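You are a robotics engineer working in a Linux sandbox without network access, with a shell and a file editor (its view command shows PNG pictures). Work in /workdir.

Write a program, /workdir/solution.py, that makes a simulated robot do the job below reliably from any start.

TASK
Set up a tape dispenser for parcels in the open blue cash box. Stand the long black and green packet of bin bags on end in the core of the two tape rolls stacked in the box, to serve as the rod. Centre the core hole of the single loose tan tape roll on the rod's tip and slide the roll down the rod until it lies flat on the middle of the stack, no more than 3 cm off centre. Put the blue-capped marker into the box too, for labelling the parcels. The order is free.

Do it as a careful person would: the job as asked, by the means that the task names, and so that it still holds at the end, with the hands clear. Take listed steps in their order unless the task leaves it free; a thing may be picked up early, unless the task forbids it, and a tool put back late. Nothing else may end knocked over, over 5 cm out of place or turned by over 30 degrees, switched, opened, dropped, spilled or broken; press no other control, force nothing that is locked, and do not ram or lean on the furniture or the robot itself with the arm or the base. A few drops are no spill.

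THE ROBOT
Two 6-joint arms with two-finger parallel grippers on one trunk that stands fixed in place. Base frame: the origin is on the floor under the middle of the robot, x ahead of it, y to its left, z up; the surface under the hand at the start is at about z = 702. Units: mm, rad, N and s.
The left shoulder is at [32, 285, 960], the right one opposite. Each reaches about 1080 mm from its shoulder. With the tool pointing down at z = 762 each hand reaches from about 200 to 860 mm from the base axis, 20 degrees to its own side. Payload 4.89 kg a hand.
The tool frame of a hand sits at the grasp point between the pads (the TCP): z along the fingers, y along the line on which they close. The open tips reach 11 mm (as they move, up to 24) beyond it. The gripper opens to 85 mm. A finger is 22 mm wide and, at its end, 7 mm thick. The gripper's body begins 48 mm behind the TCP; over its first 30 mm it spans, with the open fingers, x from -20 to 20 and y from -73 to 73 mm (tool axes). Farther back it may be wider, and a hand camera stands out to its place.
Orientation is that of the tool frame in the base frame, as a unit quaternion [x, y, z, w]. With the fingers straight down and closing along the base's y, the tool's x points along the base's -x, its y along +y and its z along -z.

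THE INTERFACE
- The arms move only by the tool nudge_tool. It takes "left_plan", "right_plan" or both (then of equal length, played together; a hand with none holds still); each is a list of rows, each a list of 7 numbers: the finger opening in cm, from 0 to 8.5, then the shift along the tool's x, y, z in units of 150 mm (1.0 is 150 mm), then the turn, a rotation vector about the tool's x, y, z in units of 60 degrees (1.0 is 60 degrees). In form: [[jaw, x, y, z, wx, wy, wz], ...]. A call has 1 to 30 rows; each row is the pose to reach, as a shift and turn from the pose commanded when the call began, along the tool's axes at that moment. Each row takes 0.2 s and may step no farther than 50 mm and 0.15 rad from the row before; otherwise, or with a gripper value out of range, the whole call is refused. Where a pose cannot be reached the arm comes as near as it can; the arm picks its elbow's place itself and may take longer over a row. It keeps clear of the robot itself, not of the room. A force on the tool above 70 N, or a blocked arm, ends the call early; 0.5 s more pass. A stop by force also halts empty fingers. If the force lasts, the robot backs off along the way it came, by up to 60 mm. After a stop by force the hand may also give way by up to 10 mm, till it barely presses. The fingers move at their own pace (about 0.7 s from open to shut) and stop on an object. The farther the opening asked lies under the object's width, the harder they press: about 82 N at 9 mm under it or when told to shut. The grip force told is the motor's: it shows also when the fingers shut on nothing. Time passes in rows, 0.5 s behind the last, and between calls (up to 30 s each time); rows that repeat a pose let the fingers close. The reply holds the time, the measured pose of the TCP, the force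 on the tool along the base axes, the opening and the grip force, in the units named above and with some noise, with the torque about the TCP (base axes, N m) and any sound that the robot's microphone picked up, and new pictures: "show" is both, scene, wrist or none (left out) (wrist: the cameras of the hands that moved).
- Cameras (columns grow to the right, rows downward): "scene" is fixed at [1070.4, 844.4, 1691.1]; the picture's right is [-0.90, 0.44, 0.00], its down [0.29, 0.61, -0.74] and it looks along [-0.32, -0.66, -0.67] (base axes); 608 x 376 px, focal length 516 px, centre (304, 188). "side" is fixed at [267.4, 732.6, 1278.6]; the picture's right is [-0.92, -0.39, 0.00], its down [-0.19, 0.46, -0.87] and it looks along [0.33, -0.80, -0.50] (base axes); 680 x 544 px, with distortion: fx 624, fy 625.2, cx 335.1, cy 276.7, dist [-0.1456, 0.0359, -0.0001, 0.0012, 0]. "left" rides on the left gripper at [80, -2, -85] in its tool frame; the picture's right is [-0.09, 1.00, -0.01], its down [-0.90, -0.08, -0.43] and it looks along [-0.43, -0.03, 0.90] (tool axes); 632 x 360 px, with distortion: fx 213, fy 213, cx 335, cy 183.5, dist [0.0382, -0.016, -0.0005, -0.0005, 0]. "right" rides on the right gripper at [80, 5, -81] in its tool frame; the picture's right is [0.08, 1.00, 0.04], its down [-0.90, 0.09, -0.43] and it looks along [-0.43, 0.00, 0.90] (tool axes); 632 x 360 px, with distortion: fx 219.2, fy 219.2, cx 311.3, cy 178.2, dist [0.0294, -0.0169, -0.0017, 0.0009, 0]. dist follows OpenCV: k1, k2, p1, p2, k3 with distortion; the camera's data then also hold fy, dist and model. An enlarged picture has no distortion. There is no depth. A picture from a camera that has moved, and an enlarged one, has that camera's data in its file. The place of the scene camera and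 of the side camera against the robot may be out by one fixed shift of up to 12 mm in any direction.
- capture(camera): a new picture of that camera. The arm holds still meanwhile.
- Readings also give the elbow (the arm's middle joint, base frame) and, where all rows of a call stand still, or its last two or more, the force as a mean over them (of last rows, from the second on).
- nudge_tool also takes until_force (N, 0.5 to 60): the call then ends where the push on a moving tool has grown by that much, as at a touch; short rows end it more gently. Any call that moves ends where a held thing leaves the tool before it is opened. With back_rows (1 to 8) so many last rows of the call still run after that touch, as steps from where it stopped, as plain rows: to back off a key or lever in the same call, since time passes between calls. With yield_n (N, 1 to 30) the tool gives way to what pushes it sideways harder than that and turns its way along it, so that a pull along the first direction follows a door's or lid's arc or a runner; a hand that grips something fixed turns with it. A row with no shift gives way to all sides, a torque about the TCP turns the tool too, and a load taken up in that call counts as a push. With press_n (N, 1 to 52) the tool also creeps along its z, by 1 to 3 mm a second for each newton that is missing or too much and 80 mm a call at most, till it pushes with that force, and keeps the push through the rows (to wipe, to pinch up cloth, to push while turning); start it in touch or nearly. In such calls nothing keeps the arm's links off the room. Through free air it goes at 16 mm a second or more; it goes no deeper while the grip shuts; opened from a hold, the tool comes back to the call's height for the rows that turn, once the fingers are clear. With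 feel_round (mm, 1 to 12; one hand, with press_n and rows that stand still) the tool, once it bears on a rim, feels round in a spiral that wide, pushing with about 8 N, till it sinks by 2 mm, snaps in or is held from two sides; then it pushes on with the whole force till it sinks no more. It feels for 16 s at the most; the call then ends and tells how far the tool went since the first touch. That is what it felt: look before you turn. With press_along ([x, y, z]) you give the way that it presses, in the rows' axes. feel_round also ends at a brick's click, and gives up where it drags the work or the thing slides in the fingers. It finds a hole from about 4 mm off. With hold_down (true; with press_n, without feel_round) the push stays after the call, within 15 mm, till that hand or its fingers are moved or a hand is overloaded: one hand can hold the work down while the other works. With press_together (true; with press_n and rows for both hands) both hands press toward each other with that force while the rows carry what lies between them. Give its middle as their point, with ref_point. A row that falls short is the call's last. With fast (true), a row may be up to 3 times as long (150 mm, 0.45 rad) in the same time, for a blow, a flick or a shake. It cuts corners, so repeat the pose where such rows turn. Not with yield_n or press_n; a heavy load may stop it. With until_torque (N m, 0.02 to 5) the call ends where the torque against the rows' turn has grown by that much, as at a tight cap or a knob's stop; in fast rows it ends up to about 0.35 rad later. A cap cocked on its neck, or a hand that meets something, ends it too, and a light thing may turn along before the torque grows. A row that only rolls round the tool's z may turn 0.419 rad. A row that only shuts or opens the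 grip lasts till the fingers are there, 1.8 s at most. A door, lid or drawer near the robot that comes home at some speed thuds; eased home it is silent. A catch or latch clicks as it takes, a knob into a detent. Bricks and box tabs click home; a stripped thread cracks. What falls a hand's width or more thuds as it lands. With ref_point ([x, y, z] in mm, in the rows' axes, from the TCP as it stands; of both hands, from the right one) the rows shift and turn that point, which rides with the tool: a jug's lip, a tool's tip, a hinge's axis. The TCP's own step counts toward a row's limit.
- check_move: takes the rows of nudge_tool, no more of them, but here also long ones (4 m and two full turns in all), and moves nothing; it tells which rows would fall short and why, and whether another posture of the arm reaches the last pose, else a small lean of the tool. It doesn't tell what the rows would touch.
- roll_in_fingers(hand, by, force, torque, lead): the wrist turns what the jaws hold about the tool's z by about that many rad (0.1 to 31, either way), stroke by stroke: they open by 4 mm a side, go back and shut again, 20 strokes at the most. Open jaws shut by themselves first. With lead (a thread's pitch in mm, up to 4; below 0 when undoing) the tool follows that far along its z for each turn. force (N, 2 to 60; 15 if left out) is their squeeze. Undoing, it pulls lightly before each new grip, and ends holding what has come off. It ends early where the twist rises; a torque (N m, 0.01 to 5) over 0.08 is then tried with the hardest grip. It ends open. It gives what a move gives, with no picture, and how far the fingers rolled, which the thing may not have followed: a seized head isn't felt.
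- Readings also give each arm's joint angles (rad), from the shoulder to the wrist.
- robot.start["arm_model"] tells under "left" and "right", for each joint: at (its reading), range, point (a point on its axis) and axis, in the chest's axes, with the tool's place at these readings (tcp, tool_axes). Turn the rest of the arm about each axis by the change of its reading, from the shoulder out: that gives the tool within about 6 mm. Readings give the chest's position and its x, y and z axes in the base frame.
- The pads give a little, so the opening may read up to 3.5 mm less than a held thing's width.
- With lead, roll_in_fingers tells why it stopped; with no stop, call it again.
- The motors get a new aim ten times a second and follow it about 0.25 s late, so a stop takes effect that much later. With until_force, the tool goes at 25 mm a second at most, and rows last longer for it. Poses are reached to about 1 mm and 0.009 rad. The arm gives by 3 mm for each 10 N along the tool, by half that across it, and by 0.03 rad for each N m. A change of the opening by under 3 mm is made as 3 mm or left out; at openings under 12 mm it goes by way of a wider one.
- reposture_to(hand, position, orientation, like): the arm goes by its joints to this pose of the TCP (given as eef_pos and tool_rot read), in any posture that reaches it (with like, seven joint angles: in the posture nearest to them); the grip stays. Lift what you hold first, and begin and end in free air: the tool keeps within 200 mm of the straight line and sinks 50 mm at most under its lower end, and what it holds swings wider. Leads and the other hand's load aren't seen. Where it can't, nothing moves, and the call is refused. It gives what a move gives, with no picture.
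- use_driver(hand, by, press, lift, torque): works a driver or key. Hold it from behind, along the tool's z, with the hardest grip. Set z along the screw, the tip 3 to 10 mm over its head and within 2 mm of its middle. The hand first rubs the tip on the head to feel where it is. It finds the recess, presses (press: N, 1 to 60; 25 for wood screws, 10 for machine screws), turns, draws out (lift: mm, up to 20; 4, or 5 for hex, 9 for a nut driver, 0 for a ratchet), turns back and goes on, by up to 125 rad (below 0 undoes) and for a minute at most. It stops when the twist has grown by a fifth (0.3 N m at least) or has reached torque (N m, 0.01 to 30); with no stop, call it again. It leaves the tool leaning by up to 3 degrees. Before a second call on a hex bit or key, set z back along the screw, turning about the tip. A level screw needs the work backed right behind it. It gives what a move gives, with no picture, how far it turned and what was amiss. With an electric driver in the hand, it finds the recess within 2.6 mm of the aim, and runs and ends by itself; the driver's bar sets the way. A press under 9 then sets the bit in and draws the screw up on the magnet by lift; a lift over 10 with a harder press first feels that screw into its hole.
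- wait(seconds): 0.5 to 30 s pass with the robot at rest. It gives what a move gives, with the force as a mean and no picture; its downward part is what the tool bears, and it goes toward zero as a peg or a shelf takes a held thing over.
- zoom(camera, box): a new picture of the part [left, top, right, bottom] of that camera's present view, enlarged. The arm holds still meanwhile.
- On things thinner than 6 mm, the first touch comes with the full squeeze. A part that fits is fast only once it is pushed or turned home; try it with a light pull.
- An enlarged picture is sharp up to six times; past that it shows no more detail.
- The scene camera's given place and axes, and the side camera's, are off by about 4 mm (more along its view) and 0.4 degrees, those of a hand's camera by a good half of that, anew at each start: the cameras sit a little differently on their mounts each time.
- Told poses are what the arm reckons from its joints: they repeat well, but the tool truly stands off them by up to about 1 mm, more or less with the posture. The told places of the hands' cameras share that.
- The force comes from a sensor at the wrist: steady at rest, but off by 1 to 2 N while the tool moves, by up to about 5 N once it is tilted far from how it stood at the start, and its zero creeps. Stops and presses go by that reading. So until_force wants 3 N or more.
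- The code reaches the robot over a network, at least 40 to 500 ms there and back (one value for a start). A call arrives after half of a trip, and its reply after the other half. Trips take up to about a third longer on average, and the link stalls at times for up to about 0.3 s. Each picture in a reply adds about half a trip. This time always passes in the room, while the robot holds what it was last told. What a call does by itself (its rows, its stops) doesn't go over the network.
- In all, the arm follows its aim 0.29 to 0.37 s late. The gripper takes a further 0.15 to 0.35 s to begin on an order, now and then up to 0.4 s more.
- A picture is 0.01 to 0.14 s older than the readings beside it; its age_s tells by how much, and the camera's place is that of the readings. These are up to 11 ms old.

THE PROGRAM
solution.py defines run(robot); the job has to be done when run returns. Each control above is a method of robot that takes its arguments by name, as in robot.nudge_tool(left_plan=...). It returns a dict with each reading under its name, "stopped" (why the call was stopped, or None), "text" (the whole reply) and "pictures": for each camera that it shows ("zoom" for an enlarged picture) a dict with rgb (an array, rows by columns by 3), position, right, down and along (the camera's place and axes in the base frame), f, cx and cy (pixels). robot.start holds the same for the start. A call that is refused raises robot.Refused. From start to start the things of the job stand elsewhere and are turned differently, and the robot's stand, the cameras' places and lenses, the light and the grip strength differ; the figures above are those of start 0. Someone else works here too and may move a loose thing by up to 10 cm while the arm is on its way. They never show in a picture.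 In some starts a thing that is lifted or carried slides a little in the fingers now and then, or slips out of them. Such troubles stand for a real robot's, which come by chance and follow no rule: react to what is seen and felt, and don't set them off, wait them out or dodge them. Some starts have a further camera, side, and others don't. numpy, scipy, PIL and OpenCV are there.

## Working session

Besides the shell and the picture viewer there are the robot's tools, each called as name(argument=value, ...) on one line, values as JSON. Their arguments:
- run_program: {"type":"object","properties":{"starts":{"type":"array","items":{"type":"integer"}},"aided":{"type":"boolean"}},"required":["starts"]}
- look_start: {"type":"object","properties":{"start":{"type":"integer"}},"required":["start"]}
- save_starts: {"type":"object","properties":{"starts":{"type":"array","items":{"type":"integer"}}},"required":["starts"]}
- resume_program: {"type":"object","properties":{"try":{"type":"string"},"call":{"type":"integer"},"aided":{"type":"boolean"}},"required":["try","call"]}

Start 0 reads:
clock: 0.0
left_eef_pos: [528.5, 186.9, 1084.7]
left_tool_rot: [0.001, 1.0, 0.0, 0.0]
left_contact_force: [0.0, 0.0, 0.0]
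left_wrist_torque: [0.0, 0.0, 0.0]
left_opening: 85.0
left_grasp_force: 0.1
left_joint angles: [0.202, 0.044, 0.0, 1.677, 1.719, 1.571, 0.201]
left_elbow: [77.1, 408.8, 1385.1]
right_eef_pos: [524.3, -199.1, 1039.2]
right_tool_rot: [0.001, 1.0, 0.0, 0.0]
right_contact_force: [0.0, 0.0, 0.0]
right_wrist_torque: [0.0, 0.0, 0.0]
right_opening: 85.0
right_grasp_force: 0.0
right_joint angles: [0.182, 0.044, 0.0, 1.794, 1.836, 1.571, 0.182]
right_elbow: [76.9, -410.2, 1385.1]
chest position: [0.1, -0.1, 960.0]
chest axes: [[1.0, -0.0004, 0.0], [0.0004, 1.0, 0.0], [0.0, 0.0, 1.0]]
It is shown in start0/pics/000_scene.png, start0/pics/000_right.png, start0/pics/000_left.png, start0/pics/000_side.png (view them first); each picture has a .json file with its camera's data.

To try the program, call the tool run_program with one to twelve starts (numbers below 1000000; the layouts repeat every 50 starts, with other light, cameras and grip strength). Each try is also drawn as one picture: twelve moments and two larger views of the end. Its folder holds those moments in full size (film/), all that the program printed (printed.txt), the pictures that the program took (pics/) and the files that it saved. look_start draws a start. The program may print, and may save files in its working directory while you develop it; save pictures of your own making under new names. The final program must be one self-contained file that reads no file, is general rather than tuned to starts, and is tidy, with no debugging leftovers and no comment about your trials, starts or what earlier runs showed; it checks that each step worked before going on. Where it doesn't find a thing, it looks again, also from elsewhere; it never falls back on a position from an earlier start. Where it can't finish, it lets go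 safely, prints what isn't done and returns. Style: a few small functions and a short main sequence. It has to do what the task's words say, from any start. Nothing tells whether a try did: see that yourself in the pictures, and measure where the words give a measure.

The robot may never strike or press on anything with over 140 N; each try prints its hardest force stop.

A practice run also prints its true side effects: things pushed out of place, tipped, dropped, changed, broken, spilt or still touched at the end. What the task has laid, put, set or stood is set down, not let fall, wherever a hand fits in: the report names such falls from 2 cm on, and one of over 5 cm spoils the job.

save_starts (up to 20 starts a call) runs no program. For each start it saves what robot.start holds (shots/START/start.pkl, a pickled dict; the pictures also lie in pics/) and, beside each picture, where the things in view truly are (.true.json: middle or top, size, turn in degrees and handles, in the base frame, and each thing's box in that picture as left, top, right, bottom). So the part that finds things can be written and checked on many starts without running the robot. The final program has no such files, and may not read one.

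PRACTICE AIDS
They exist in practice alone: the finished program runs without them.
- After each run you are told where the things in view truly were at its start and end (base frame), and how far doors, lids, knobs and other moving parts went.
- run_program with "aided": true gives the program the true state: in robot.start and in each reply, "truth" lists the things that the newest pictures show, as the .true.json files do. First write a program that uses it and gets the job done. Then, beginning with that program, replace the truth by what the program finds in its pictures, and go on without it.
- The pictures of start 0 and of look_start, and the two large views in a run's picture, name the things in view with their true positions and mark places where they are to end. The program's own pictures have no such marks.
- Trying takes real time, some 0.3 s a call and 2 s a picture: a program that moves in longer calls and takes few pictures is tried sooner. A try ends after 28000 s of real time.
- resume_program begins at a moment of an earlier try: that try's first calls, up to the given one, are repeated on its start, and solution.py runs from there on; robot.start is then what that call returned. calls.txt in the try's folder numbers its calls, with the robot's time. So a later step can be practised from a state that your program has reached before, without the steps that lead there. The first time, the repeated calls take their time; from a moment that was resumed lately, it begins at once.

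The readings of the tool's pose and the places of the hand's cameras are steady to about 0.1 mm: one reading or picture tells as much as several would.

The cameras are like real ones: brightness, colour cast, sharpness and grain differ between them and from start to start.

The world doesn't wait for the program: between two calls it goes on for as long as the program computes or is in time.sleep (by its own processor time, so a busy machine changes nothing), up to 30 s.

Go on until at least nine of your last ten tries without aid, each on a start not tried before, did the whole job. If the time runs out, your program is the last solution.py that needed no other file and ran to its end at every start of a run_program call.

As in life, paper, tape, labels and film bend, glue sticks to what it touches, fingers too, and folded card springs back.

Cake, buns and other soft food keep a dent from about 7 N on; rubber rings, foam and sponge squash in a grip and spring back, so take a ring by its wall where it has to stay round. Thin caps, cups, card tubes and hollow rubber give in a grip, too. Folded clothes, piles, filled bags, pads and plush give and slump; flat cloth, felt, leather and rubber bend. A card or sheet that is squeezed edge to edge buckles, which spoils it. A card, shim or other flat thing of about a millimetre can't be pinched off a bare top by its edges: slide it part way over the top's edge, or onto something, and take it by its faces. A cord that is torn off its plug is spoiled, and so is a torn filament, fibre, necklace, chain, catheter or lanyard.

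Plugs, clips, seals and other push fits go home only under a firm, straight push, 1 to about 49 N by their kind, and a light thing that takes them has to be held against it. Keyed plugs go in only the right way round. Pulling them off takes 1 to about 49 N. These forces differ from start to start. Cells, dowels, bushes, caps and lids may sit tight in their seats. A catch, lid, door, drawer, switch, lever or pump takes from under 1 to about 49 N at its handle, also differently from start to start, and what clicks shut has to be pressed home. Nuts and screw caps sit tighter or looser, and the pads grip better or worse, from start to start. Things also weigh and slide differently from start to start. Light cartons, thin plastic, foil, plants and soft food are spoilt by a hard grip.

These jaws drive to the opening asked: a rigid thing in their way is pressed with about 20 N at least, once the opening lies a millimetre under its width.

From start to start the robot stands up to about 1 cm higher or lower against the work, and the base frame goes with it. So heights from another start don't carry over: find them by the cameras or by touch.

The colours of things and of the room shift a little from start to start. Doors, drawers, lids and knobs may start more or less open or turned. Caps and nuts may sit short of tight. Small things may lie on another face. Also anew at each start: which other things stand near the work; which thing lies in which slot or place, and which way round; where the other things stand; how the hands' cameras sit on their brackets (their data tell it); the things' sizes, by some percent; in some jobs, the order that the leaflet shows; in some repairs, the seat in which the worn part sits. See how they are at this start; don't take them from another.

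```bash
cd /workdir && ls -laR . | head -50 && for f in start0/pics/*.json; do echo $f; cat $f; echo; done; nproc; free -g; python3 -c "import cv2, scipy, numpy; print(cv2.__version__, scipy.__version__, numpy.__version__)"
```

```text
.:
total 16
drwxr-xr-x  4 agent agent 4096 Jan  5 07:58 .
drwxr-xr-x 22 root  root  4096 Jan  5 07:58 ..
drwxr-xr-x  2 agent agent 4096 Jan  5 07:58 pics
drwxr-xr-x  3 agent agent 4096 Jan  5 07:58 start0

./pics:
total 8
drwxr-xr-x 2 agent agent 4096 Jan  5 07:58 .
drwxr-xr-x 4 agent agent 4096 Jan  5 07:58 ..

./start0:
total 12
drwxr-xr-x 3 agent agent 4096 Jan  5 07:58 .
drwxr-xr-x 4 agent agent 4096 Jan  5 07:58 ..
drwxr-xr-x 2 agent agent 4096 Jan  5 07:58 pics

./start0/pics:
total 1504
drwxr-xr-x 2 agent agent   4096 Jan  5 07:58 .
drwxr-xr-x 3 agent agent   4096 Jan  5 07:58 ..
-rw-r--r-- 1 agent agent    275 Jan  1  1970 000_left.json
-rw-r--r-- 1 agent agent 354031 Jan  1  1970 000_left.png
-rw-r--r-- 1 agent agent    278 Jan  1  1970 000_right.json
-rw-r--r-- 1 agent agent 301719 Jan  1  1970 000_right.png
-rw-r--r-- 1 agent agent    197 Jan  1  1970 000_scene.json
-rw-r--r-- 1 agent agent 354653 Jan  1  1970 000_scene.png
-rw-r--r-- 1 agent agent    276 Jan  1  1970 000_side.json
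-rw-r--r-- 1 agent agent 499558 Jan  1  1970 000_side.png
start0/pics/000_left.json
{"position": [448.1, 184.5, 1169.2], "right": [0.0889, 0.996, 0.0096], "down": [0.8998, -0.0844, 0.4283], "along": [0.4273, -0.0295, -0.9037], "f": 213.0, "cx": 335.0, "cy": 183.5, "fy": 213.0, "dist": [0.0382, -0.016, -0.0005, -0.0005, 0], "model": "radial", "age_s": 0.047}
start0/pics/000_right.json
{"position": [443.9, -192.0, 1121.4], "right": [-0.0767, 0.9964, -0.0379], "down": [0.8984, 0.0855, 0.4308], "along": [0.4325, -0.0011, -0.9016], "f": 219.2, "cx": 311.3, "cy": 178.2, "fy": 219.2, "dist": [0.0294, -0.0169, -0.0017, 0.0009, 0], "model": "radial", "age_s": 0.038}
start0/pics/000_scene.json
{"position": [1070.4, 844.4, 1691.1], "right": [-0.8991, 0.4378, 0.0], "down": [0.2948, 0.6054, -0.7394], "along": [-0.3237, -0.6647, -0.6733], "f": 516.5, "cx": 304.0, "cy": 188.0, "age_s": 0.024}
start0/pics/000_side.json
{"position": [267.4, 732.6, 1278.6], "right": [-0.9228, -0.3852, 0.0], "down": [-0.1928, 0.4618, -0.8658], "along": [0.3335, -0.7989, -0.5005], "f": 624.0, "cx": 335.1, "cy": 276.7, "fy": 625.2, "dist": [-0.1456, 0.0359, -0.0001, 0.0012, 0], "model": "radial", "age_s": 0.038}
2
               total        used        free      shared  buff/cache   available
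Mem:               3           0           3           0           0           3
Swap:              0           0           0
4.12.0 1.16.1 2.3.5
```

View /workdir/start0/pics/000_scene.png

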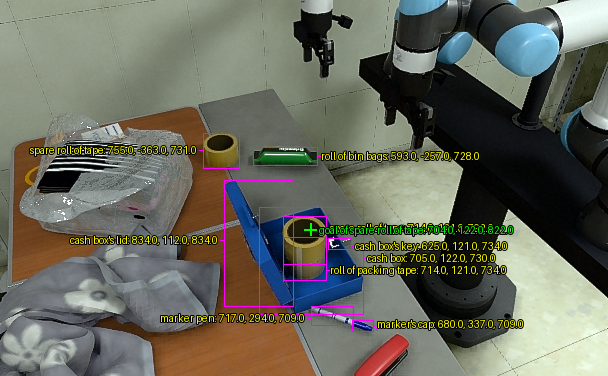

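View /workdir/start0/pics/000_right.png

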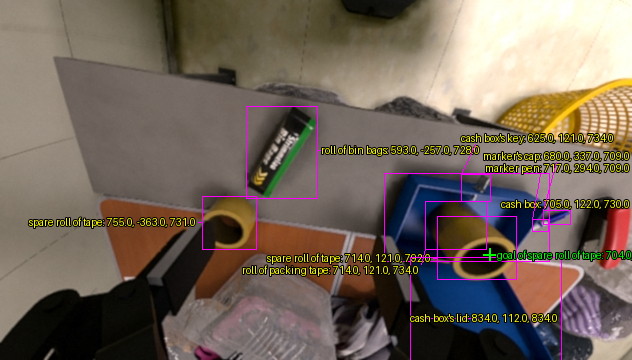

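View /workdir/start0/pics/000_left.png

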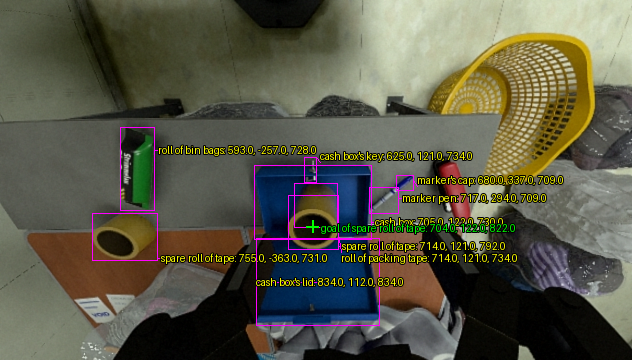

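View /workdir/start0/pics/000_side.png

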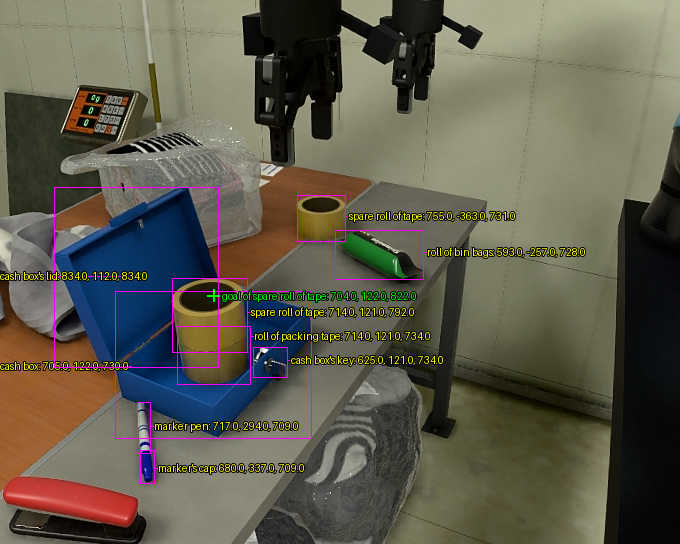

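save_starts(starts=[0,1,2,3,4,5,6,7,8,9,10,11,12,13,14,15,16,17,18,19])

```text
shots/0: start.pkl, pics/000_scene.true.json, pics/000_right.true.json, pics/000_left.true.json, pics/000_side.true.json
shots/1: start.pkl, pics/000_scene.true.json, pics/000_right.true.json, pics/000_left.true.json, pics/000_side.true.json
shots/2: start.pkl, pics/000_scene.true.json, pics/000_right.true.json, pics/000_left.true.json, pics/000_side.true.json
shots/3: start.pkl, pics/000_scene.true.json, pics/000_right.true.json, pics/000_left.true.json, pics/000_side.true.json
shots/4: start.pkl, pics/000_scene.true.json, pics/000_right.true.json, pics/000_left.true.json, pics/000_side.true.json
shots/5: start.pkl, pics/000_scene.true.json, pics/000_right.true.json, pics/000_left.true.json, pics/000_side.true.json
shots/6: start.pkl, pics/000_scene.true.json, pics/000_right.true.json, pics/000_left.true.json, pics/000_side.true.json
shots/7: start.pkl, pics/000_scene.true.json, pics/000_right.true.json, pics/000_left.true.json, pics/000_side.true.json
shots/8: start.pkl, pics/000_scene.true.json, pics/000_right.true.json, pics/000_left.true.json, pics/000_side.true.json
shots/9: start.pkl, pics/000_scene.true.json, pics/000_right.true.json, pics/000_left.true.json, pics/000_side.true.json
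shots/10: start.pkl, pics/000_scene.true.json, pics/000_right.true.json, pics/000_left.true.json, pics/000_side.true.json
shots/11: start.pkl, pics/000_scene.true.json, pics/000_right.true.json, pics/000_left.true.json, pics/000_side.true.json
shots/12: start.pkl, pics/000_scene.true.json, pics/000_right.true.json, pics/000_left.true.json, pics/000_side.true.json
shots/13: start.pkl, pics/000_scene.true.json, pics/000_right.true.json, pics/000_left.true.json, pics/000_side.true.json
shots/14: start.pkl, pics/000_scene.true.json, pics/000_right.true.json, pics/000_left.true.json, pics/000_side.true.json
shots/15: start.pkl, pics/000_scene.true.json, pics/000_right.true.json, pics/000_left.true.json, pics/000_side.true.json
shots/16: start.pkl, pics/000_scene.true.json, pics/000_right.true.json, pics/000_left.true.json, pics/000_side.true.json
shots/17: start.pkl, pics/000_scene.true.json, pics/000_right.true.json, pics/000_left.true.json, pics/000_side.true.json
shots/18: start.pkl, pics/000_scene.true.json, pics/000_right.true.json, pics/000_left.true.json, pics/000_side.true.json
shots/19: start.pkl, pics/000_scene.true.json, pics/000_right.true.json, pics/000_left.true.json, pics/000_side.true.json
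```

```bash
cd /workdir && ls shots shots/0 shots/0/pics && cat shots/0/pics/000_scene.true.json && python3 -c "
import pickle
d=pickle.load(open('shots/0/start.pkl','rb'))
for k,v in d.items():
    if k=='pictures':
        for c,p in v.items(): print(c,{kk:(vv if kk!='rgb' else vv.shape) for kk,vv in p.items()})
    else: print(k,v)
"
```

```text
shots:
0
1
10
11
12
13
14
15
16
17
18
19
2
3
4
5
6
7
8
9

shots/0:
pics
start.pkl

shots/0/pics:
000_left.json
000_left.png
000_left.true.json
000_right.json
000_right.png
000_right.true.json
000_scene.json
000_scene.png
000_scene.true.json
000_side.json
000_side.png
000_side.true.json
{"time_s": 0.0, "things": [{"name": "roll of bin bags", "centre": [593.0, -257.0, 728.0], "size": [189.0, 50.0, 53.0], "yaw": -28.0, "tilt": 2, "foot_top_z": [701.0, 755.0], "box": [253, 147, 317, 165]}, {"name": "cash box", "centre": [705.0, 122.0, 730.0], "size": [249.0, 175.0, 56.0], "yaw": -94.0, "tilt": 0, "foot_top_z": [702.0, 758.0], "box": [259, 207, 363, 314]}, {"name": "spare roll of tape", "centre": [755.0, -363.0, 731.0], "size": [100.0, 100.0, 58.0], "yaw": 52.0, "tilt": 0, "foot_top_z": [702.0, 760.0], "box": [203, 133, 239, 168]}, {"name": "spare roll of tape", "centre": [714.0, 121.0, 792.0], "size": [100.0, 100.0, 58.0], "yaw": 86.0, "tilt": 0, "foot_top_z": [763.0, 821.0], "box": [283, 216, 326, 264]}, {"name": "marker pen", "centre": [717.0, 294.0, 709.0], "size": [12.0, 12.0, 126.0], "yaw": -51.0, "tilt": 89, "foot_top_z": [702.0, 716.0], "box": [311, 306, 353, 325]}, {"name": "cash box's key", "centre": [625.0, 121.0, 734.0], "handles": [[601.0, 129.0, 734.0]], "moves": "turns", "axis": [-1.0, 0.07, 0.0], "pivot": [621.0, 128.0, 734.0], "now": -0.0, "shut_open": [0.0, 90.0], "box": [328, 238, 351, 249]}, {"name": "cash box's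 lid", "centre": [834.0, 112.0, 834.0], "handles": [[841.0, 111.0, 922.0]], "moves": "turns", "axis": [0.07, 1.0, 0.0], "pivot": [790.0, 115.0, 755.0], "now": 105.0, "shut_open": [0.0, 105.0], "box": [224, 180, 293, 306]}, {"name": "roll of packing tape", "centre": [714.0, 121.0, 734.0], "size": [100.0, 100.0, 58.0], "yaw": 86.0, "tilt": 0, "foot_top_z": [705.0, 763.0], "box": [283, 237, 326, 280]}, {"name": "marker's cap", "centre": [680.0, 337.0, 709.0], "size": [14.0, 14.0, 44.0], "yaw": -51.0, "tilt": 89, "foot_top_z": [702.0, 717.0], "box": [352, 320, 373, 331]}]}stopped None
text clock: 0.0
left_eef_pos: [528.5, 186.9, 1084.7]
left_tool_rot: [0.001, 1.0, 0.0, 0.0]
left_contact_force: [0.0, 0.0, 0.0]
left_wrist_torque: [0.0, 0.0, 0.0]
left_opening: 85.0
left_grasp_force: 0.1
left_joint angles: [0.202, 0.044, 0.0, 1.677, 1.719, 1.571, 0.201]
left_elbow: [77.1, 408.8, 1385.1]
right_eef_pos: [524.3, -199.1, 1039.2]
right_tool_rot: [0.001, 1.0, 0.0, 0.0]
right_contact_force: [0.0, 0.0, 0.0]
right_wrist_torque: [0.0, 0.0, 0.0]
right_opening: 85.0
right_grasp_force: 0.0
right_joint angles: [0.182, 0.044, 0.0, 1.794, 1.836, 1.571, 0.182]
right_elbow: [76.9, -410.2, 1385.1]
chest position: [0.1, -0.1, 960.0]
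chest axes: [[1.0, -0.0004, 0.0], [0.0004, 1.0, 0.0], [0.0, 0.0, 1.0]]
clock 0.0
left_eef_pos [528.5, 186.9, 1084.7]
left_tool_rot [0.001, 1.0, 0.0, 0.0]
left_contact_force [0.0, 0.0, 0.0]
left_wrist_torque [0.0, 0.0, 0.0]
left_opening 85.0
left_grasp_force 0.1
left_joint angles [0.202, 0.044, 0.0, 1.677, 1.719, 1.571, 0.201]
left_elbow [77.1, 408.8, 1385.1]
right_eef_pos [524.3, -199.1, 1039.2]
right_tool_rot [0.001, 1.0, 0.0, 0.0]
right_contact_force [0.0, 0.0, 0.0]
right_wrist_torque [0.0, 0.0, 0.0]
right_opening 85.0
right_grasp_force 0.0
right_joint angles [0.182, 0.044, 0.0, 1.794, 1.836, 1.571, 0.182]
right_elbow [76.9, -410.2, 1385.1]
chest position [0.1, -0.1, 960.0]
chest axes [[1.0, -0.0004, 0.0], [0.0004, 1.0, 0.0], [0.0, 0.0, 1.0]]
scene {'position': array([1070.4,  844.4, 1691.1]), 'right': array([-0.8991,  0.4378,  0.    ]), 'down': array([ 0.2948,  0.6054, -0.7394]), 'along': array([-0.3237, -0.6647, -0.6733]), 'f': 516.5, 'cx': 304.0, 'cy': 188.0, 'age_s': 0.024, 'rgb': (376, 608, 3)}
right {'position': array([ 443.9, -192. , 1121.4]), 'right': array([-0.0767,  0.9964, -0.0379]), 'down': array([0.8984, 0.0855, 0.4308]), 'along': array([ 0.4325, -0.0011, -0.9016]), 'f': 219.2, 'cx': 311.3, 'cy': 178.2, 'fy': 219.2, 'dist': array([ 0.0294, -0.0169, -0.0017,  0.0009,  0.    ]), 'model': 'radial', 'age_s': 0.038, 'rgb': (360, 632, 3)}
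left {'position': array([ 448.1,  184.5, 1169.2]), 'right': array([0.0889, 0.996 , 0.0096]), 'down': array([ 0.8998, -0.0844,  0.4283]), 'along': array([ 0.4273, -0.0295, -0.9037]), 'f': 213.0, 'cx': 335.0, 'cy': 183.5, 'fy': 213.0, 'dist': array([ 0.0382, -0.016 , -0.0005, -0.0005,  0.    ]), 'model': 'radial', 'age_s': 0.047, 'rgb': (360, 632, 3)}
side {'position': array([ 267.4,  732.6, 1278.6]), 'right': array([-0.9228, -0.3852,  0.    ]), 'down': array([-0.1928,  0.4618, -0.8658]), 'along': array([ 0.3335, -0.7989, -0.5005]), 'f': 624.0, 'cx': 335.1, 'cy': 276.7, 'fy': 625.2, 'dist': array([-1.456e-01,  3.590e-02, -1.000e-04,  1.200e-03,  0.000e+00]), 'model': 'radial', 'age_s': 0.038, 'rgb': (544, 680, 3)}
arm_model {'left': {'at': [0.20228, 0.04276, 0.0, 1.67656, 1.71863, 1.5708, 0.20159], 'range': [[-2.96706, 2.96706], [-1.65806, 1.95477], [0.0, 0.0], [0.03491, 2.86234], [-1.15192, 4.76475], [-2.96706, 2.96706], [-3.05433, 3.05433]], 'point': [[60.0, 420.0, 0.0], [32.3, 284.8, 0.0], [32.3, 284.8, 0.0], [76.4, 409.5, 424.6], [456.2, 331.6, 366.6], [430.7, 207.2, 366.6], [528.6, 187.1, 266.5]], 'axis': [[0.0, 0.0, -1.0], [0.2009, 0.9796, 0.0], [0.0, 0.0, 0.0], [0.2009, 0.9796, 0.0], [-0.2009, -0.9796, 0.0], [0.9796, -0.2009, -0.0008], [0.0008, -0.0002, 1.0]], 'slides': [False, False, False, False, False, False, False], 'tcp': [528.5, 187.2, 124.5], 'tool_axes': [[-1.0, 0.0008, 0.0008], [0.0008, 1.0, 0.0002], [-0.0008, 0.0002, -1.0]]}, 'right': {'at': [0.18117, 0.04416, 0.0, 1.79333, 1.83678, 1.57132, 0.18186], 'range': [[-2.96706, 2.96706], [-1.65806, 1.95477], [0.0, 0.0], [0.03491, 2.86234], [-1.15192, 4.76475], [-2.96706, 2.96706], [-3.05433, 3.05433]], 'point': [[60.0, -420.0, 0.0], [35.1, -284.3, 0.0], [35.1, -284.3, 0.0], [77.2, -409.7, 424.6], [449.2, -341.6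, 321.2], [426.3, -216.7, 321.2], [524.6, -198.7, 221.2]], 'axis': [[0.0, 0.0, 1.0], [-0.1803, 0.9836, 0.0], [0.0, 0.0, 0.0], [-0.1803, 0.9836, 0.0], [0.1803, -0.9836, 0.0], [-0.9836, -0.1803, 0.0008], [-0.0006, -0.0007, -1.0]], 'slides': [False, False, False, False, False, False, False], 'tcp': [524.5, -198.8, 79.1], 'tool_axes': [[-1.0, 0.0007, 0.0006], [0.0007, 1.0, -0.0007], [-0.0006, -0.0007, -1.0]]}}
```

save_starts(starts=[20,21,22,23,24,25,26,27,28,29,30,31,32,33,34,35,36,37,38,39])

```text
shots/20: start.pkl, pics/000_scene.true.json, pics/000_right.true.json, pics/000_left.true.json, pics/000_side.true.json
shots/21: start.pkl, pics/000_scene.true.json, pics/000_right.true.json, pics/000_left.true.json, pics/000_side.true.json
shots/22: start.pkl, pics/000_scene.true.json, pics/000_right.true.json, pics/000_left.true.json, pics/000_side.true.json
shots/23: start.pkl, pics/000_scene.true.json, pics/000_right.true.json, pics/000_left.true.json, pics/000_side.true.json
shots/24: start.pkl, pics/000_scene.true.json, pics/000_right.true.json, pics/000_left.true.json, pics/000_side.true.json
shots/25: start.pkl, pics/000_scene.true.json, pics/000_right.true.json, pics/000_left.true.json, pics/000_side.true.json
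shots/26: start.pkl, pics/000_scene.true.json, pics/000_right.true.json, pics/000_left.true.json, pics/000_side.true.json
shots/27: start.pkl, pics/000_scene.true.json, pics/000_right.true.json, pics/000_left.true.json, pics/000_side.true.json
shots/28: start.pkl, pics/000_scene.true.json, pics/000_right.true.json, pics/000_left.true.json, pics/000_side.true.json
shots/29: start.pkl, pics/000_scene.true.json, pics/000_right.true.json, pics/000_left.true.json, pics/000_side.true.json
shots/30: start.pkl, pics/000_scene.true.json, pics/000_right.true.json, pics/000_left.true.json, pics/000_side.true.json
shots/31: start.pkl, pics/000_scene.true.json, pics/000_right.true.json, pics/000_left.true.json, pics/000_side.true.json
shots/32: start.pkl, pics/000_scene.true.json, pics/000_right.true.json, pics/000_left.true.json, pics/000_side.true.json
shots/33: start.pkl, pics/000_scene.true.json, pics/000_right.true.json, pics/000_left.true.json, pics/000_side.true.json
shots/34: start.pkl, pics/000_scene.true.json, pics/000_right.true.json, pics/000_left.true.json, pics/000_side.true.json
shots/35: start.pkl, pics/000_scene.true.json, pics/000_right.true.json, pics/000_left.true.json, pics/000_side.true.json
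shots/36: start.pkl, pics/000_scene.true.json, pics/000_right.true.json, pics/000_left.true.json, pics/000_side.true.json
shots/37: start.pkl, pics/000_scene.true.json, pics/000_right.true.json, pics/000_left.true.json, pics/000_side.true.json
shots/38: start.pkl, pics/000_scene.true.json, pics/000_right.true.json, pics/000_left.true.json, pics/000_side.true.json
shots/39: start.pkl, pics/000_scene.true.json, pics/000_right.true.json, pics/000_left.true.json, pics/000_side.true.json
```

```bash
cd /workdir && cat > summ.py <<'E'
import json,pickle,glob,os,sys
for s in sorted(map(int,os.listdir('shots'))):
    d=pickle.load(open(f'shots/{s}/start.pkl','rb'))
    T={}
    for f in glob.glob(f'shots/{s}/pics/*.true.json'):
        for t in json.load(open(f))['things']:
            T[(t['name'],tuple(t['centre']))]=t
    print('==',s,list(d['pictures']),d['left_eef_pos'],d['right_eef_pos'],d['left_tool_rot'], 'scene',d['pictures']['scene']['position'])
    for k in sorted(T):
        t=T[k]
        print('   ',t['name'],t['centre'],t.get('size'),t.get('yaw'),t.get('tilt'),t.get('foot_top_z'),t.get('now',''))
E
python3 summ.py | head -205
```

```text
== 0 ['scene', 'right', 'left', 'side'] [528.5, 186.9, 1084.7] [524.3, -199.1, 1039.2] [0.001, 1.0, 0.0, 0.0] scene [1070.4  844.4 1691.1]
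    cash box [705.0, 122.0, 730.0] [249.0, 175.0, 56.0] -94.0 0 [702.0, 758.0] 
    cash box's key [625.0, 121.0, 734.0] None None None None -0.0
    cash box's lid [834.0, 112.0, 834.0] None None None None 105.0
    marker pen [717.0, 294.0, 709.0] [12.0, 12.0, 126.0] -51.0 89 [702.0, 716.0] 
    marker's cap [680.0, 337.0, 709.0] [14.0, 14.0, 44.0] -51.0 89 [702.0, 717.0] 
    roll of bin bags [593.0, -257.0, 728.0] [189.0, 50.0, 53.0] -28.0 2 [701.0, 755.0] 
    roll of packing tape [714.0, 121.0, 734.0] [100.0, 100.0, 58.0] 86.0 0 [705.0, 763.0] 
    spare roll of tape [714.0, 121.0, 792.0] [100.0, 100.0, 58.0] 86.0 0 [763.0, 821.0] 
    spare roll of tape [755.0, -363.0, 731.0] [100.0, 100.0, 58.0] 52.0 0 [702.0, 760.0] 
== 1 ['scene', 'right', 'left', 'side'] [624.4, 103.1, 1013.3] [578.1, -359.1, 1028.8] [0.0, 1.0, 0.0, 0.0] scene [1115.9 -293.  1547.9]
    cash box [636.0, 37.0, 726.0] [242.0, 170.0, 54.0] -96.0 0 [699.0, 753.0] 
    cash box's key [558.0, 38.0, 730.0] None None None None -0.0
    cash box's lid [761.0, 24.0, 827.0] None None None None 105.0
    marker pen [651.0, 209.0, 705.0] [12.0, 12.0, 123.0] -50.0 89 [698.0, 712.0] 
    marker's cap [616.0, 252.0, 706.0] [14.0, 14.0, 43.0] -50.0 89 [698.0, 713.0] 
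    roll of bin bags [647.0, -322.0, 724.0] [184.0, 49.0, 51.0] -102.0 2 [698.0, 751.0] 
    roll of packing tape [645.0, 36.0, 730.0] [100.0, 100.0, 58.0] 84.0 0 [701.0, 759.0] 
    spare roll of tape [503.0, -505.0, 727.0] [100.0, 100.0, 58.0] -67.0 0 [698.0, 756.0] 
    spare roll of tape [645.0, 36.0, 788.0] [100.0, 100.0, 58.0] 84.0 0 [759.0, 817.0] 
    stapler [691.0, 344.0, 715.0] [159.0, 40.0, 34.0] 174.0 0 [698.0, 732.0] 
    stapler arm [689.0, 344.0, 742.0] None None None None -0.0
== 2 ['scene', 'right', 'left', 'side'] [507.4, 238.1, 1064.5] [671.0, -372.1, 1062.3] [0.0, 1.0, 0.0, 0.0] scene [1343.5   34.9 1420.3]
    cash box [659.0, 110.0, 717.0] [237.0, 167.0, 53.0] -92.0 0 [691.0, 744.0] 
    cash box's key [582.0, 106.0, 721.0] None None None None -0.0
    cash box's lid [782.0, 106.0, 817.0] None None None None 105.0
    marker pen [664.0, 288.0, 697.0] [12.0, 12.0, 120.0] 21.0 90 [689.0, 705.0] 
    marker's cap [644.0, 338.0, 697.0] [14.0, 14.0, 42.0] 21.0 90 [688.0, 706.0] 
    roll of bin bags [625.0, -239.0, 716.0] [180.0, 48.0, 50.0] -178.0 2 [690.0, 742.0] 
    roll of packing tape [667.0, 110.0, 723.0] [100.0, 100.0, 58.0] 88.0 0 [694.0, 752.0] 
    spare roll of tape [584.0, -577.0, 720.0] [100.0, 100.0, 58.0] -35.0 0 [691.0, 749.0] 
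    spare roll of tape [668.0, 110.0, 781.0] [100.0, 100.0, 58.0] 88.0 0 [752.0, 810.0] 
    stapler [669.0, 436.0, 707.0] [149.0, 38.0, 32.0] -153.0 0 [691.0, 722.0] 
    stapler arm [668.0, 435.0, 731.0] None None None None -0.0
== 3 ['scene', 'right', 'left', 'side'] [513.9, 297.6, 987.2] [520.2, -210.0, 1071.4] [0.0, 1.0, 0.0, 0.0] scene [1183.   152.9 1536.5]
    cash box [658.0, 144.0, 727.0] [237.0, 167.0, 53.0] -94.0 0 [701.0, 754.0] 
    cash box's key [581.0, 142.0, 731.0] None None None None -0.0
    cash box's lid [780.0, 137.0, 827.0] None None None None 105.0
    marker pen [668.0, 322.0, 707.0] [12.0, 12.0, 120.0] 19.0 90 [699.0, 715.0] 
    marker's cap [650.0, 372.0, 707.0] [14.0, 14.0, 42.0] 19.0 90 [698.0, 716.0] 
    roll of bin bags [695.0, -159.0, 726.0] [180.0, 48.0, 50.0] 92.0 2 [700.0, 752.0] 
    roll of packing tape [666.0, 144.0, 732.0] [100.0, 100.0, 58.0] 86.0 0 [703.0, 761.0] 
    spare roll of tape [666.0, 144.0, 790.0] [100.0, 100.0, 58.0] 86.0 0 [761.0, 819.0] 
    spare roll of tape [671.0, -335.0, 730.0] [100.0, 100.0, 58.0] -20.0 0 [701.0, 759.0] 
    stapler [654.0, 454.0, 717.0] [154.0, 39.0, 33.0] -148.0 0 [701.0, 733.0] 
    stapler arm [653.0, 453.0, 743.0] None None None None -0.0
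== 4 ['scene', 'right', 'left', 'side'] [676.2, 394.0, 1063.7] [597.9, -117.6, 1065.6] [0.0, 1.0, 0.0, 0.0] scene [ 855.8  701.1 1516.5]
    cash box [670.0, 213.0, 721.0] [234.0, 165.0, 52.0] -85.0 0 [695.0, 747.0] 
    cash box's key [595.0, 201.0, 725.0] None None None None -0.0
    cash box's lid [791.0, 223.0, 820.0] None None None None 105.0
    marker pen [656.0, 388.0, 701.0] [12.0, 12.0, 119.0] 26.0 90 [693.0, 709.0] 
    marker's cap [632.0, 436.0, 701.0] [13.0, 13.0, 41.0] 26.0 90 [692.0, 710.0] 
    roll of bin bags [625.0, -28.0, 720.0] [178.0, 47.0, 50.0] 116.0 2 [694.0, 745.0] 
    roll of packing tape [678.0, 214.0, 727.0] [100.0, 100.0, 58.0] 95.0 0 [698.0, 756.0] 
    spare roll of tape [678.0, 214.0, 785.0] [100.0, 100.0, 58.0] 95.0 0 [756.0, 814.0] 
    spare roll of tape [832.0, -343.0, 724.0] [100.0, 100.0, 58.0] 110.0 0 [695.0, 753.0] 
    stapler [602.0, 517.0, 710.0] [141.0, 36.0, 30.0] -125.0 0 [695.0, 725.0] 
    stapler arm [601.0, 516.0, 733.0] None None None None -0.0
== 5 ['scene', 'right', 'left', 'side'] [607.2, 91.2, 1068.0] [512.5, -322.7, 999.5] [0.0, 1.0, 0.0, 0.0] scene [ 859.   263.6 1623.7]
    cash box [642.0, 18.0, 722.0] [250.0, 176.0, 56.0] -97.0 0 [694.0, 750.0] 
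    cash box's key [561.0, 21.0, 726.0] None None None None -0.0
    cash box's lid [771.0, 3.0, 827.0] None None None None 105.0
    marker pen [665.0, 196.0, 701.0] [12.0, 12.0, 127.0] -141.0 90 [692.0, 709.0] 
    marker's cap [630.0, 240.0, 701.0] [14.0, 14.0, 44.0] -141.0 90 [691.0, 711.0] 
    roll of bin bags [674.0, -424.0, 720.0] [190.0, 50.0, 53.0] 100.0 2 [693.0, 748.0] 
    roll of packing tape [651.0, 17.0, 726.0] [100.0, 100.0, 58.0] 83.0 0 [697.0, 755.0] 
    spare roll of tape [477.0, -473.0, 723.0] [100.0, 100.0, 58.0] 121.0 0 [694.0, 752.0] 
    spare roll of tape [651.0, 17.0, 784.0] [100.0, 100.0, 58.0] 83.0 0 [755.0, 813.0] 
    stapler arm [608.0, 381.0, 733.0] None None None None -0.0
== 6 ['scene', 'right', 'left', 'side'] [489.2, 273.2, 1101.7] [631.0, -286.4, 1088.2] [0.0, 1.0, 0.0, 0.0] scene [ 947.5 -574.9 1529. ]
    cash box [684.0, 125.0, 738.0] [250.0, 176.0, 56.0] -91.0 0 [710.0, 766.0] 
    cash box's key [604.0, 120.0, 742.0] None None None None -0.0
    cash box's lid [814.0, 122.0, 843.0] None None None None 105.0
    marker pen [690.0, 304.0, 717.0] [12.0, 12.0, 127.0] -135.0 90 [708.0, 725.0] 
    marker's cap [651.0, 345.0, 717.0] [14.0, 14.0, 44.0] -135.0 90 [707.0, 727.0] 
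    roll of bin bags [614.0, -254.0, 736.0] [190.0, 50.0, 53.0] 109.0 2 [709.0, 764.0] 
    roll of packing tape [693.0, 125.0, 742.0] [100.0, 100.0, 58.0] 89.0 0 [713.0, 771.0] 
    spare roll of tape [693.0, 125.0, 800.0] [100.0, 100.0, 58.0] 89.0 0 [771.0, 829.0] 
    spare roll of tape [751.0, -323.0, 739.0] [100.0, 100.0, 58.0] -131.0 0 [710.0, 768.0] 
    stapler [683.0, 424.0, 727.0] [160.0, 40.0, 34.0] 165.0 0 [710.0, 744.0] 
    stapler arm [682.0, 424.0, 754.0] None None None None -0.0
== 7 ['scene', 'right', 'left', 'side'] [565.1, 350.4, 1000.9] [519.5, -211.4, 1017.3] [0.0, 1.0, 0.0, 0.0] scene [ 901.8  599.7 1330.2]
    cash box [635.0, 123.0, 723.0] [243.0, 171.0, 55.0] -90.0 0 [696.0, 750.0] 
    cash box's key [556.0, 116.0, 727.0] None None None None -0.0
    cash box's lid [761.0, 124.0, 825.0] None None None None 105.0
    marker pen [630.0, 296.0, 702.0] [12.0, 12.0, 124.0] -47.0 89 [696.0, 709.0] 
    marker's cap [590.0, 335.0, 703.0] [14.0, 14.0, 43.0] -47.0 89 [696.0, 710.0] 
    roll of bin bags [601.0, -98.0, 721.0] [185.0, 49.0, 51.0] 33.0 2 [695.0, 748.0] 
    roll of packing tape [643.0, 123.0, 728.0] [100.0, 100.0, 58.0] 90.0 0 [699.0, 757.0] 
    spare roll of tape [515.0, -309.0, 725.0] [100.0, 100.0, 58.0] 53.0 0 [696.0, 754.0] 
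    spare roll of tape [643.0, 123.0, 786.0] [100.0, 100.0, 58.0] 90.0 0 [757.0, 815.0] 
    stapler [645.0, 427.0, 712.0] [154.0, 39.0, 33.0] 174.0 0 [696.0, 728.0] 
    stapler arm [644.0, 427.0, 738.0] None None None None -0.0
== 8 ['scene', 'right', 'left', 'side'] [627.4, 186.5, 1011.3] [580.9, -303.7, 1089.7] [0.0, 1.0, 0.0, 0.001] scene [ 934.2 -580.3 1549.7]
    cash box [712.0, 77.0, 737.0] [249.0, 175.0, 56.0] -95.0 0 [709.0, 765.0] 
    cash box's key [631.0, 78.0, 741.0] None None None None -0.0
    cash box's lid [840.0, 65.0, 841.0] None None None None 105.0
    marker pen [726.0, 249.0, 716.0] [12.0, 12.0, 126.0] -52.0 89 [709.0, 722.0] 
    marker's cap [690.0, 293.0, 716.0] [14.0, 14.0, 44.0] -52.0 89 [709.0, 724.0] 
    roll of bin bags [598.0, -175.0, 735.0] [189.0, 50.0, 53.0] -61.0 2 [708.0, 762.0] 
    roll of packing tape [721.0, 76.0, 741.0] [100.0, 100.0, 58.0] 85.0 0 [712.0, 770.0] 
    spare roll of tape [721.0, 76.0, 799.0] [100.0, 100.0, 58.0] 85.0 0 [770.0, 828.0] 
    spare roll of tape [748.0, -348.0, 738.0] [100.0, 100.0, 58.0] 123.0 0 [709.0, 767.0] 
    stapler [678.0, 392.0, 725.0] [150.0, 38.0, 32.0] 165.0 0 [709.0, 741.0] 
    stapler arm [677.0, 393.0, 750.0] None None None None -0.0
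== 9 ['scene', 'right', 'left', 'side'] [582.9, 367.7, 1042.5] [640.6, -165.2, 1011.2] [0.0, 1.0, 0.0, -0.001] scene [1071.4  643.2 1382.8]
    cash box [666.0, 200.0, 725.0] [235.0, 165.0, 53.0] -86.0 0 [699.0, 751.0] 
    cash box's key [591.0, 188.0, 729.0] None None None None -0.0
    cash box's lid [787.0, 209.0, 824.0] None None None None 105.0
    marker pen [653.0, 375.0, 705.0] [12.0, 12.0, 119.0] 26.0 90 [697.0, 713.0] 
    marker's cap [630.0, 423.0, 705.0] [14.0, 14.0, 41.0] 26.0 90 [696.0, 714.0] 
    roll of bin bags [765.0, -65.0, 724.0] [178.0, 47.0, 50.0] -173.0 2 [698.0, 749.0] 
    roll of packing tape [674.0, 201.0, 731.0] [100.0, 100.0, 58.0] 94.0 0 [702.0, 760.0] 
    spare roll of tape [674.0, 201.0, 789.0] [100.0, 100.0, 58.0] 94.0 0 [760.0, 818.0] 
    spare roll of tape [766.0, -228.0, 728.0] [100.0, 100.0, 58.0] -157.0 0 [699.0, 757.0] 
    stapler [649.0, 543.0, 716.0] [161.0, 41.0, 34.0] 169.0 0 [699.0, 733.0] 
    stapler arm [647.0, 543.0, 743.0] None None None None -0.0
== 10 ['scene', 'right', 'left', 'side'] [607.4, 191.9, 1024.7] [508.3, -236.1, 1013.2] [0.0, 1.0, 0.0, 0.0] scene [ 912.   933.3 1546.3]
    cash box [712.0, 64.0, 718.0] [238.0, 167.0, 53.0] -96.0 0 [691.0, 745.0] 
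    cash box's key [634.0, 65.0, 722.0] None None None None -0.0
    cash box's lid [834.0, 51.0, 818.0] None None None None 105.0
    marker pen [728.0, 237.0, 698.0] [12.0, 12.0, 121.0] -51.0 89 [691.0, 704.0] 
    marker's cap [693.0, 279.0, 698.0] [14.0, 14.0, 42.0] -51.0 89 [691.0, 706.0] 
    roll of bin bags [605.0, -369.0, 717.0] [181.0, 48.0, 50.0] 92.0 2 [690.0, 743.0] 
    roll of packing tape [720.0, 63.0, 723.0] [100.0, 100.0, 58.0] 84.0 0 [694.0, 752.0] 
    spare roll of tape [707.0, -538.0, 720.0] [100.0, 100.0, 58.0] -106.0 0 [691.0, 749.0] 
    spare roll of tape [720.0, 63.0, 781.0] [100.0, 100.0, 58.0] 84.0 0 [752.0, 810.0] 
    stapler [750.0, 363.0, 707.0] [147.0, 37.0, 31.0] 147.0 0 [691.0, 723.0] 
    stapler arm [749.0, 364.0, 732.0] None None None None -0.0
== 11 ['scene', 'right', 'left', 'side'] [693.8, 240.0, 1002.5] [668.4, -359.3, 1062.3] [0.0, 1.0, 0.0, 0.001] scene [1038.5  186.8 1723.5]
    cash box [699.0, 87.0, 722.0] [237.0, 167.0, 53.0] -97.0 0 [696.0, 749.0] 
    cash box's key [622.0, 89.0, 726.0] None None None None -0.0
    cash box's lid [820.0, 72.0, 822.0] None None None None 105.0
    marker pen [719.0, 265.0, 702.0] [12.0, 12.0, 120.0] 16.0 90 [694.0, 710.0] 
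    marker's cap [703.0, 317.0, 702.0] [14.0, 14.0, 42.0] 16.0 90 [693.0, 712.0] 
    roll of bin bags [655.0, -175.0, 721.0] [180.0, 48.0, 50.0] 179.0 2 [695.0, 747.0] 
    roll of packing tape [707.0, 86.0, 728.0] [100.0, 100.0, 58.0] 83.0 0 [699.0, 757.0] 
    spare roll of tape [645.0, -656.0, 725.0] [100.0, 100.0, 58.0] -160.0 0 [696.0, 754.0] 
    spare roll of tape [707.0, 86.0, 786.0] [100.0, 100.0, 58.0] 83.0 0 [757.0, 815.0] 
    stapler [671.0, 442.0, 711.0] [146.0, 37.0, 31.0] 163.0 0 [696.0, 727.0] 
    stapler arm [670.0, 443.0, 736.0] None None None None -0.0
    striped scarf [1058.0, -331.0, 841.0] None None None None 
== 12 ['scene', 'right', 'left', 'side'] [525.4, 194.8, 1041.7] [672.1, -326.3, 1029.8] [0.0, 1.0, 0.0, 0.0] scene [ 927.6  517.6 1521.4]
    cash box [636.0, 154.0, 733.0] [248.0, 174.0, 55.0] -89.0 0 [706.0, 761.0] 
    cash box's key [556.0, 146.0, 738.0] None None None None -0.0
    cash box's lid [765.0, 156.0, 838.0] None None None None 105.0
    clear plastic bag [1058.0, -236.0, 797.0] None None None None 
    folded pyjama trousers [1032.0, -231.0, 811.0] None None None None 
    folded vest [1060.0, -230.0, 836.0] None None None None 
    marker pen [630.0, 326.0, 712.0] [12.0, 12.0, 126.0] -46.0 89 [706.0, 719.0] 
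    marker's cap [589.0, 366.0, 713.0] [14.0, 14.0, 44.0] -46.0 89 [706.0, 720.0] 
    roll of bin bags [703.0, -266.0, 732.0] [188.0, 50.0, 52.0] -78.0 2 [705.0, 759.0] 
    roll of packing tape [645.0, 154.0, 738.0] [100.0, 100.0, 58.0] 91.0 0 [709.0, 767.0] 
    spare roll of tape [568.0, -532.0, 735.0] [100.0, 100.0, 58.0] -30.0 0 [706.0, 764.0] 
    spare roll of tape [646.0, 154.0, 796.0] [100.0, 100.0, 58.0] 91.0 0 [767.0, 825.0] 
    stapler [637.0, 452.0, 721.0] [145.0, 37.0, 31.0] -174.0 0 [706.0, 737.0] 
    stapler arm [636.0, 452.0, 745.0] None None None None -0.0
    striped scarf [1048.0, -212.0, 851.0] None None None None 
== 13 ['scene', 'right', 'left', 'side'] [656.1, 299.1, 1082.4] [525.5, -193.8, 992.8] [0.0, 1.0, 0.0, 0.0] scene [1161.8 -679.1 1461.4]
    cash box [714.0, 132.0, 724.0] [236.0, 166.0, 53.0] -88.0 0 [697.0, 750.0] 
    cash box's key [637.0, 123.0, 728.0] None None None None -0.0
    cash box's lid [836.0, 137.0, 823.0] None None None None 105.0
    marker pen [707.0, 310.0, 703.0] [12.0, 12.0, 120.0] 24.0 90 [695.0, 712.0] 
    marker's cap [684.0, 359.0, 704.0] [14.0, 14.0, 42.0] 24.0 90 [695.0, 713.0] 
    roll of bin bags [801.0, -177.0, 722.0] [180.0, 48.0, 50.0] -4.0 2 [696.0, 748.0] 
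    roll of packing tape [722.0, 133.0, 729.0] [100.0, 100.0, 58.0] 92.0 0 [700.0, 758.0] 
    spare roll of tape [722.0, 133.0, 787.0] [100.0, 100.0, 58.0] 92.0 0 [758.0, 816.0] 
    spare roll of tape [759.0, -498.0, 726.0] [100.0, 100.0, 58.0] 80.0 0 [697.0, 755.0] 
    stapler [700.0, 452.0, 714.0] [158.0, 40.0, 34.0] 143.0 0 [697.0, 731.0] 
    stapler arm [699.0, 453.0, 740.0] None None None None -0.0
== 14 ['scene', 'right', 'left', 'side'] [637.7, 183.9, 1010.4] [509.0, -234.7, 1086.7] [0.0, 1.0, 0.0, 0.0] scene [ 896.   546.4 1527. ]
    cash box [712.0, 110.0, 725.0] [232.0, 163.0, 52.0] -96.0 0 [699.0, 751.0] 
    cash box's key [637.0, 111.0, 729.0] None None None None -0.0
    cash box's lid [831.0, 98.0, 823.0] None None None None 105.0
    marker pen [727.0, 286.0, 705.0] [11.0, 11.0, 118.0] 175.0 90 [697.0, 713.0] 
    marker's cap [732.0, 338.0, 706.0] [13.0, 13.0, 41.0] 175.0 90 [697.0, 715.0] 
    roll of bin bags [752.0, -306.0, 724.0] [176.0, 47.0, 49.0] 11.0 2 [698.0, 749.0] 
    roll of packing tape [720.0, 109.0, 731.0] [100.0, 100.0, 58.0] 84.0 0 [702.0, 760.0] 
    spare roll of tape [570.0, -547.0, 728.0] [100.0, 100.0, 58.0] 140.0 0 [699.0, 757.0] 
    spare roll of tape [720.0, 109.0, 789.0] [100.0, 100.0, 58.0] 84.0 0 [760.0, 818.0] 
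    stapler [733.0, 442.0, 715.0] [147.0, 37.0, 31.0] 171.0 0 [699.0, 731.0] 
    stapler arm [731.0, 442.0, 740.0] None None None None -0.0
== 15 ['scene', 'right', 'left', 'side'] [620.0, 96.6, 1001.4] [519.4, -295.4, 1001.6] [0.0, 1.0, 0.0, 0.0] scene [1029.4  402.  1546.7]
    cash box [670.0, 58.0, 732.0] [249.0, 175.0, 56.0] -95.0 0 [704.0, 760.0] 
    cash box's key [589.0, 58.0, 737.0] None None None None -0.0
    cash box's lid [799.0, 47.0, 837.0] None None None None 105.0
    marker pen [685.0, 232.0, 711.0] [12.0, 12.0, 126.0] 39.0 90 [702.0, 719.0] 
    marker's cap [648.0, 275.0, 711.0] [14.0, 14.0, 44.0] 39.0 90 [702.0, 721.0] 
    roll of bin bags [661.0, -426.0, 731.0] [189.0, 50.0, 53.0] -116.0 2 [703.0, 758.0] 
    roll of packing tape [679.0, 57.0, 736.0] [100.0, 100.0, 58.0] 85.0 0 [707.0, 765.0] 
    spare roll of tape [674.0, -632.0, 733.0] [100.0, 100.0, 58.0] -162.0 0 [704.0, 762.0] 
    spare roll of tape [679.0, 57.0, 794.0] [100.0, 100.0, 58.0] 85.0 0 [765.0, 823.0] 
    stapler [671.0, 390.0, 722.0] [162.0, 41.0, 34.0] -164.0 0 [704.0, 739.0] 
    stapler arm [669.0, 390.0, 749.0] None None None None -0.0
== 16 ['scene', 'right', 'left', 'side'] [722.4, 313.8, 1005.4] [566.3, -208.3, 1007.6] [0.001, 1.0, -0.001, 0.0] scene [1110.2  315.9 1438.5]
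    cash box [644.0, 81.0, 722.0] [243.0, 171.0, 54.0] -93.0 0 [694.0, 749.0] 
    cash box's key [565.0, 79.0, 726.0] None None None None -0.0
    cash box's lid [770.0, 75.0, 824.0] None None None None 105.0
    marker pen [649.0, 255.0, 701.0] [12.0, 12.0, 123.0] -50.0 89 [694.0, 708.0] 
    marker's cap [612.0, 296.0, 702.0] [14.0, 14.0, 43.0] -50.0 89 [694.0, 709.0] 
    roll of bin bags [686.0, -174.0, 720.0] [185.0, 49.0, 51.0] -47.0 2 [693.0, 747.0] 
    roll of packing tape [653.0, 81.0, 726.0] [100.0, 100.0, 58.0] 87.0 0 [697.0, 755.0] 
    spare roll of tape [592.0, -344.0, 723.0] [100.0, 100.0, 58.0] 152.0 0 [694.0, 752.0] 
    spare roll of tape [653.0, 81.0, 784.0] [100.0, 100.0, 58.0] 87.0 0 [755.0, 813.0] 
    stapler [689.0, 397.0, 710.0] [144.0, 37.0, 31.0] -166.0 0 [694.0, 725.0] Traceback (most recent call last):
  File "/workdir/summ.py", line 11, in <module>
    print('   ',t['name'],t['centre'],t.get('size'),t.get('yaw'),t.get('tilt'),t.get('foot_top_z'),t.get('now',''))
    ~~~~~^^^^^^^^^^^^^^^^^^^^^^^^^^^^^^^^^^^^^^^^^^^^^^^^^^^^^^^^^^^^^^^^^^^^^^^^^^^^^^^^^^^^^^^^^^^^^^^^^^^^^^^^^^
BrokenPipeError: [Errno 32] Broken pipe
```

```bash
cd /workdir && mkdir -p my && cat > sheet.py <<'E'
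import sys,cv2,numpy as np
def sheet(files,out,cols=3,w=None,labels=None):
    ims=[cv2.imread(f) if isinstance(f,str) else f for f in files]
    w=w or ims[0].shape[1]
    ims=[cv2.resize(i,(w,int(i.shape[0]*w/i.shape[1])),interpolation=cv2.INTER_AREA if w<i.shape[1] else cv2.INTER_CUBIC) for i in ims]
    h=max(i.shape[0] for i in ims)
    rows=(len(ims)+cols-1)//cols
    S=np.zeros((rows*h,cols*w,3),np.uint8)
    for k,i in enumerate(ims):
        i=i.copy()
        lab=labels[k] if labels else (files[k][-34:] if isinstance(files[k],str) else str(k))
        cv2.putText(i,lab,(3,12),0,0.4,(0,255,255),1)
        S[k//cols*h:k//cols*h+i.shape[0],k%cols*w:k%cols*w+w]=i
    cv2.imwrite(out,S)
if __name__=='__main__':
    sheet(sys.argv[4:],sys.argv[1],int(sys.argv[2]),int(sys.argv[3]))
E
python3 sheet.py my/a.png 3 608 shots/{1,2,3,4,5,6,7,8,9,10,11,13}/pics/000_scene.png
python3 sheet.py my/b.png 3 632 shots/{1,2,3,4,5,6,7,8,9,10,11,13}/pics/000_right.png
python3 sheet.py my/c.png 3 632 shots/{1,2,3,4,5,6,7,8,9,10,11,13}/pics/000_left.png
```

```text
(no output)
```

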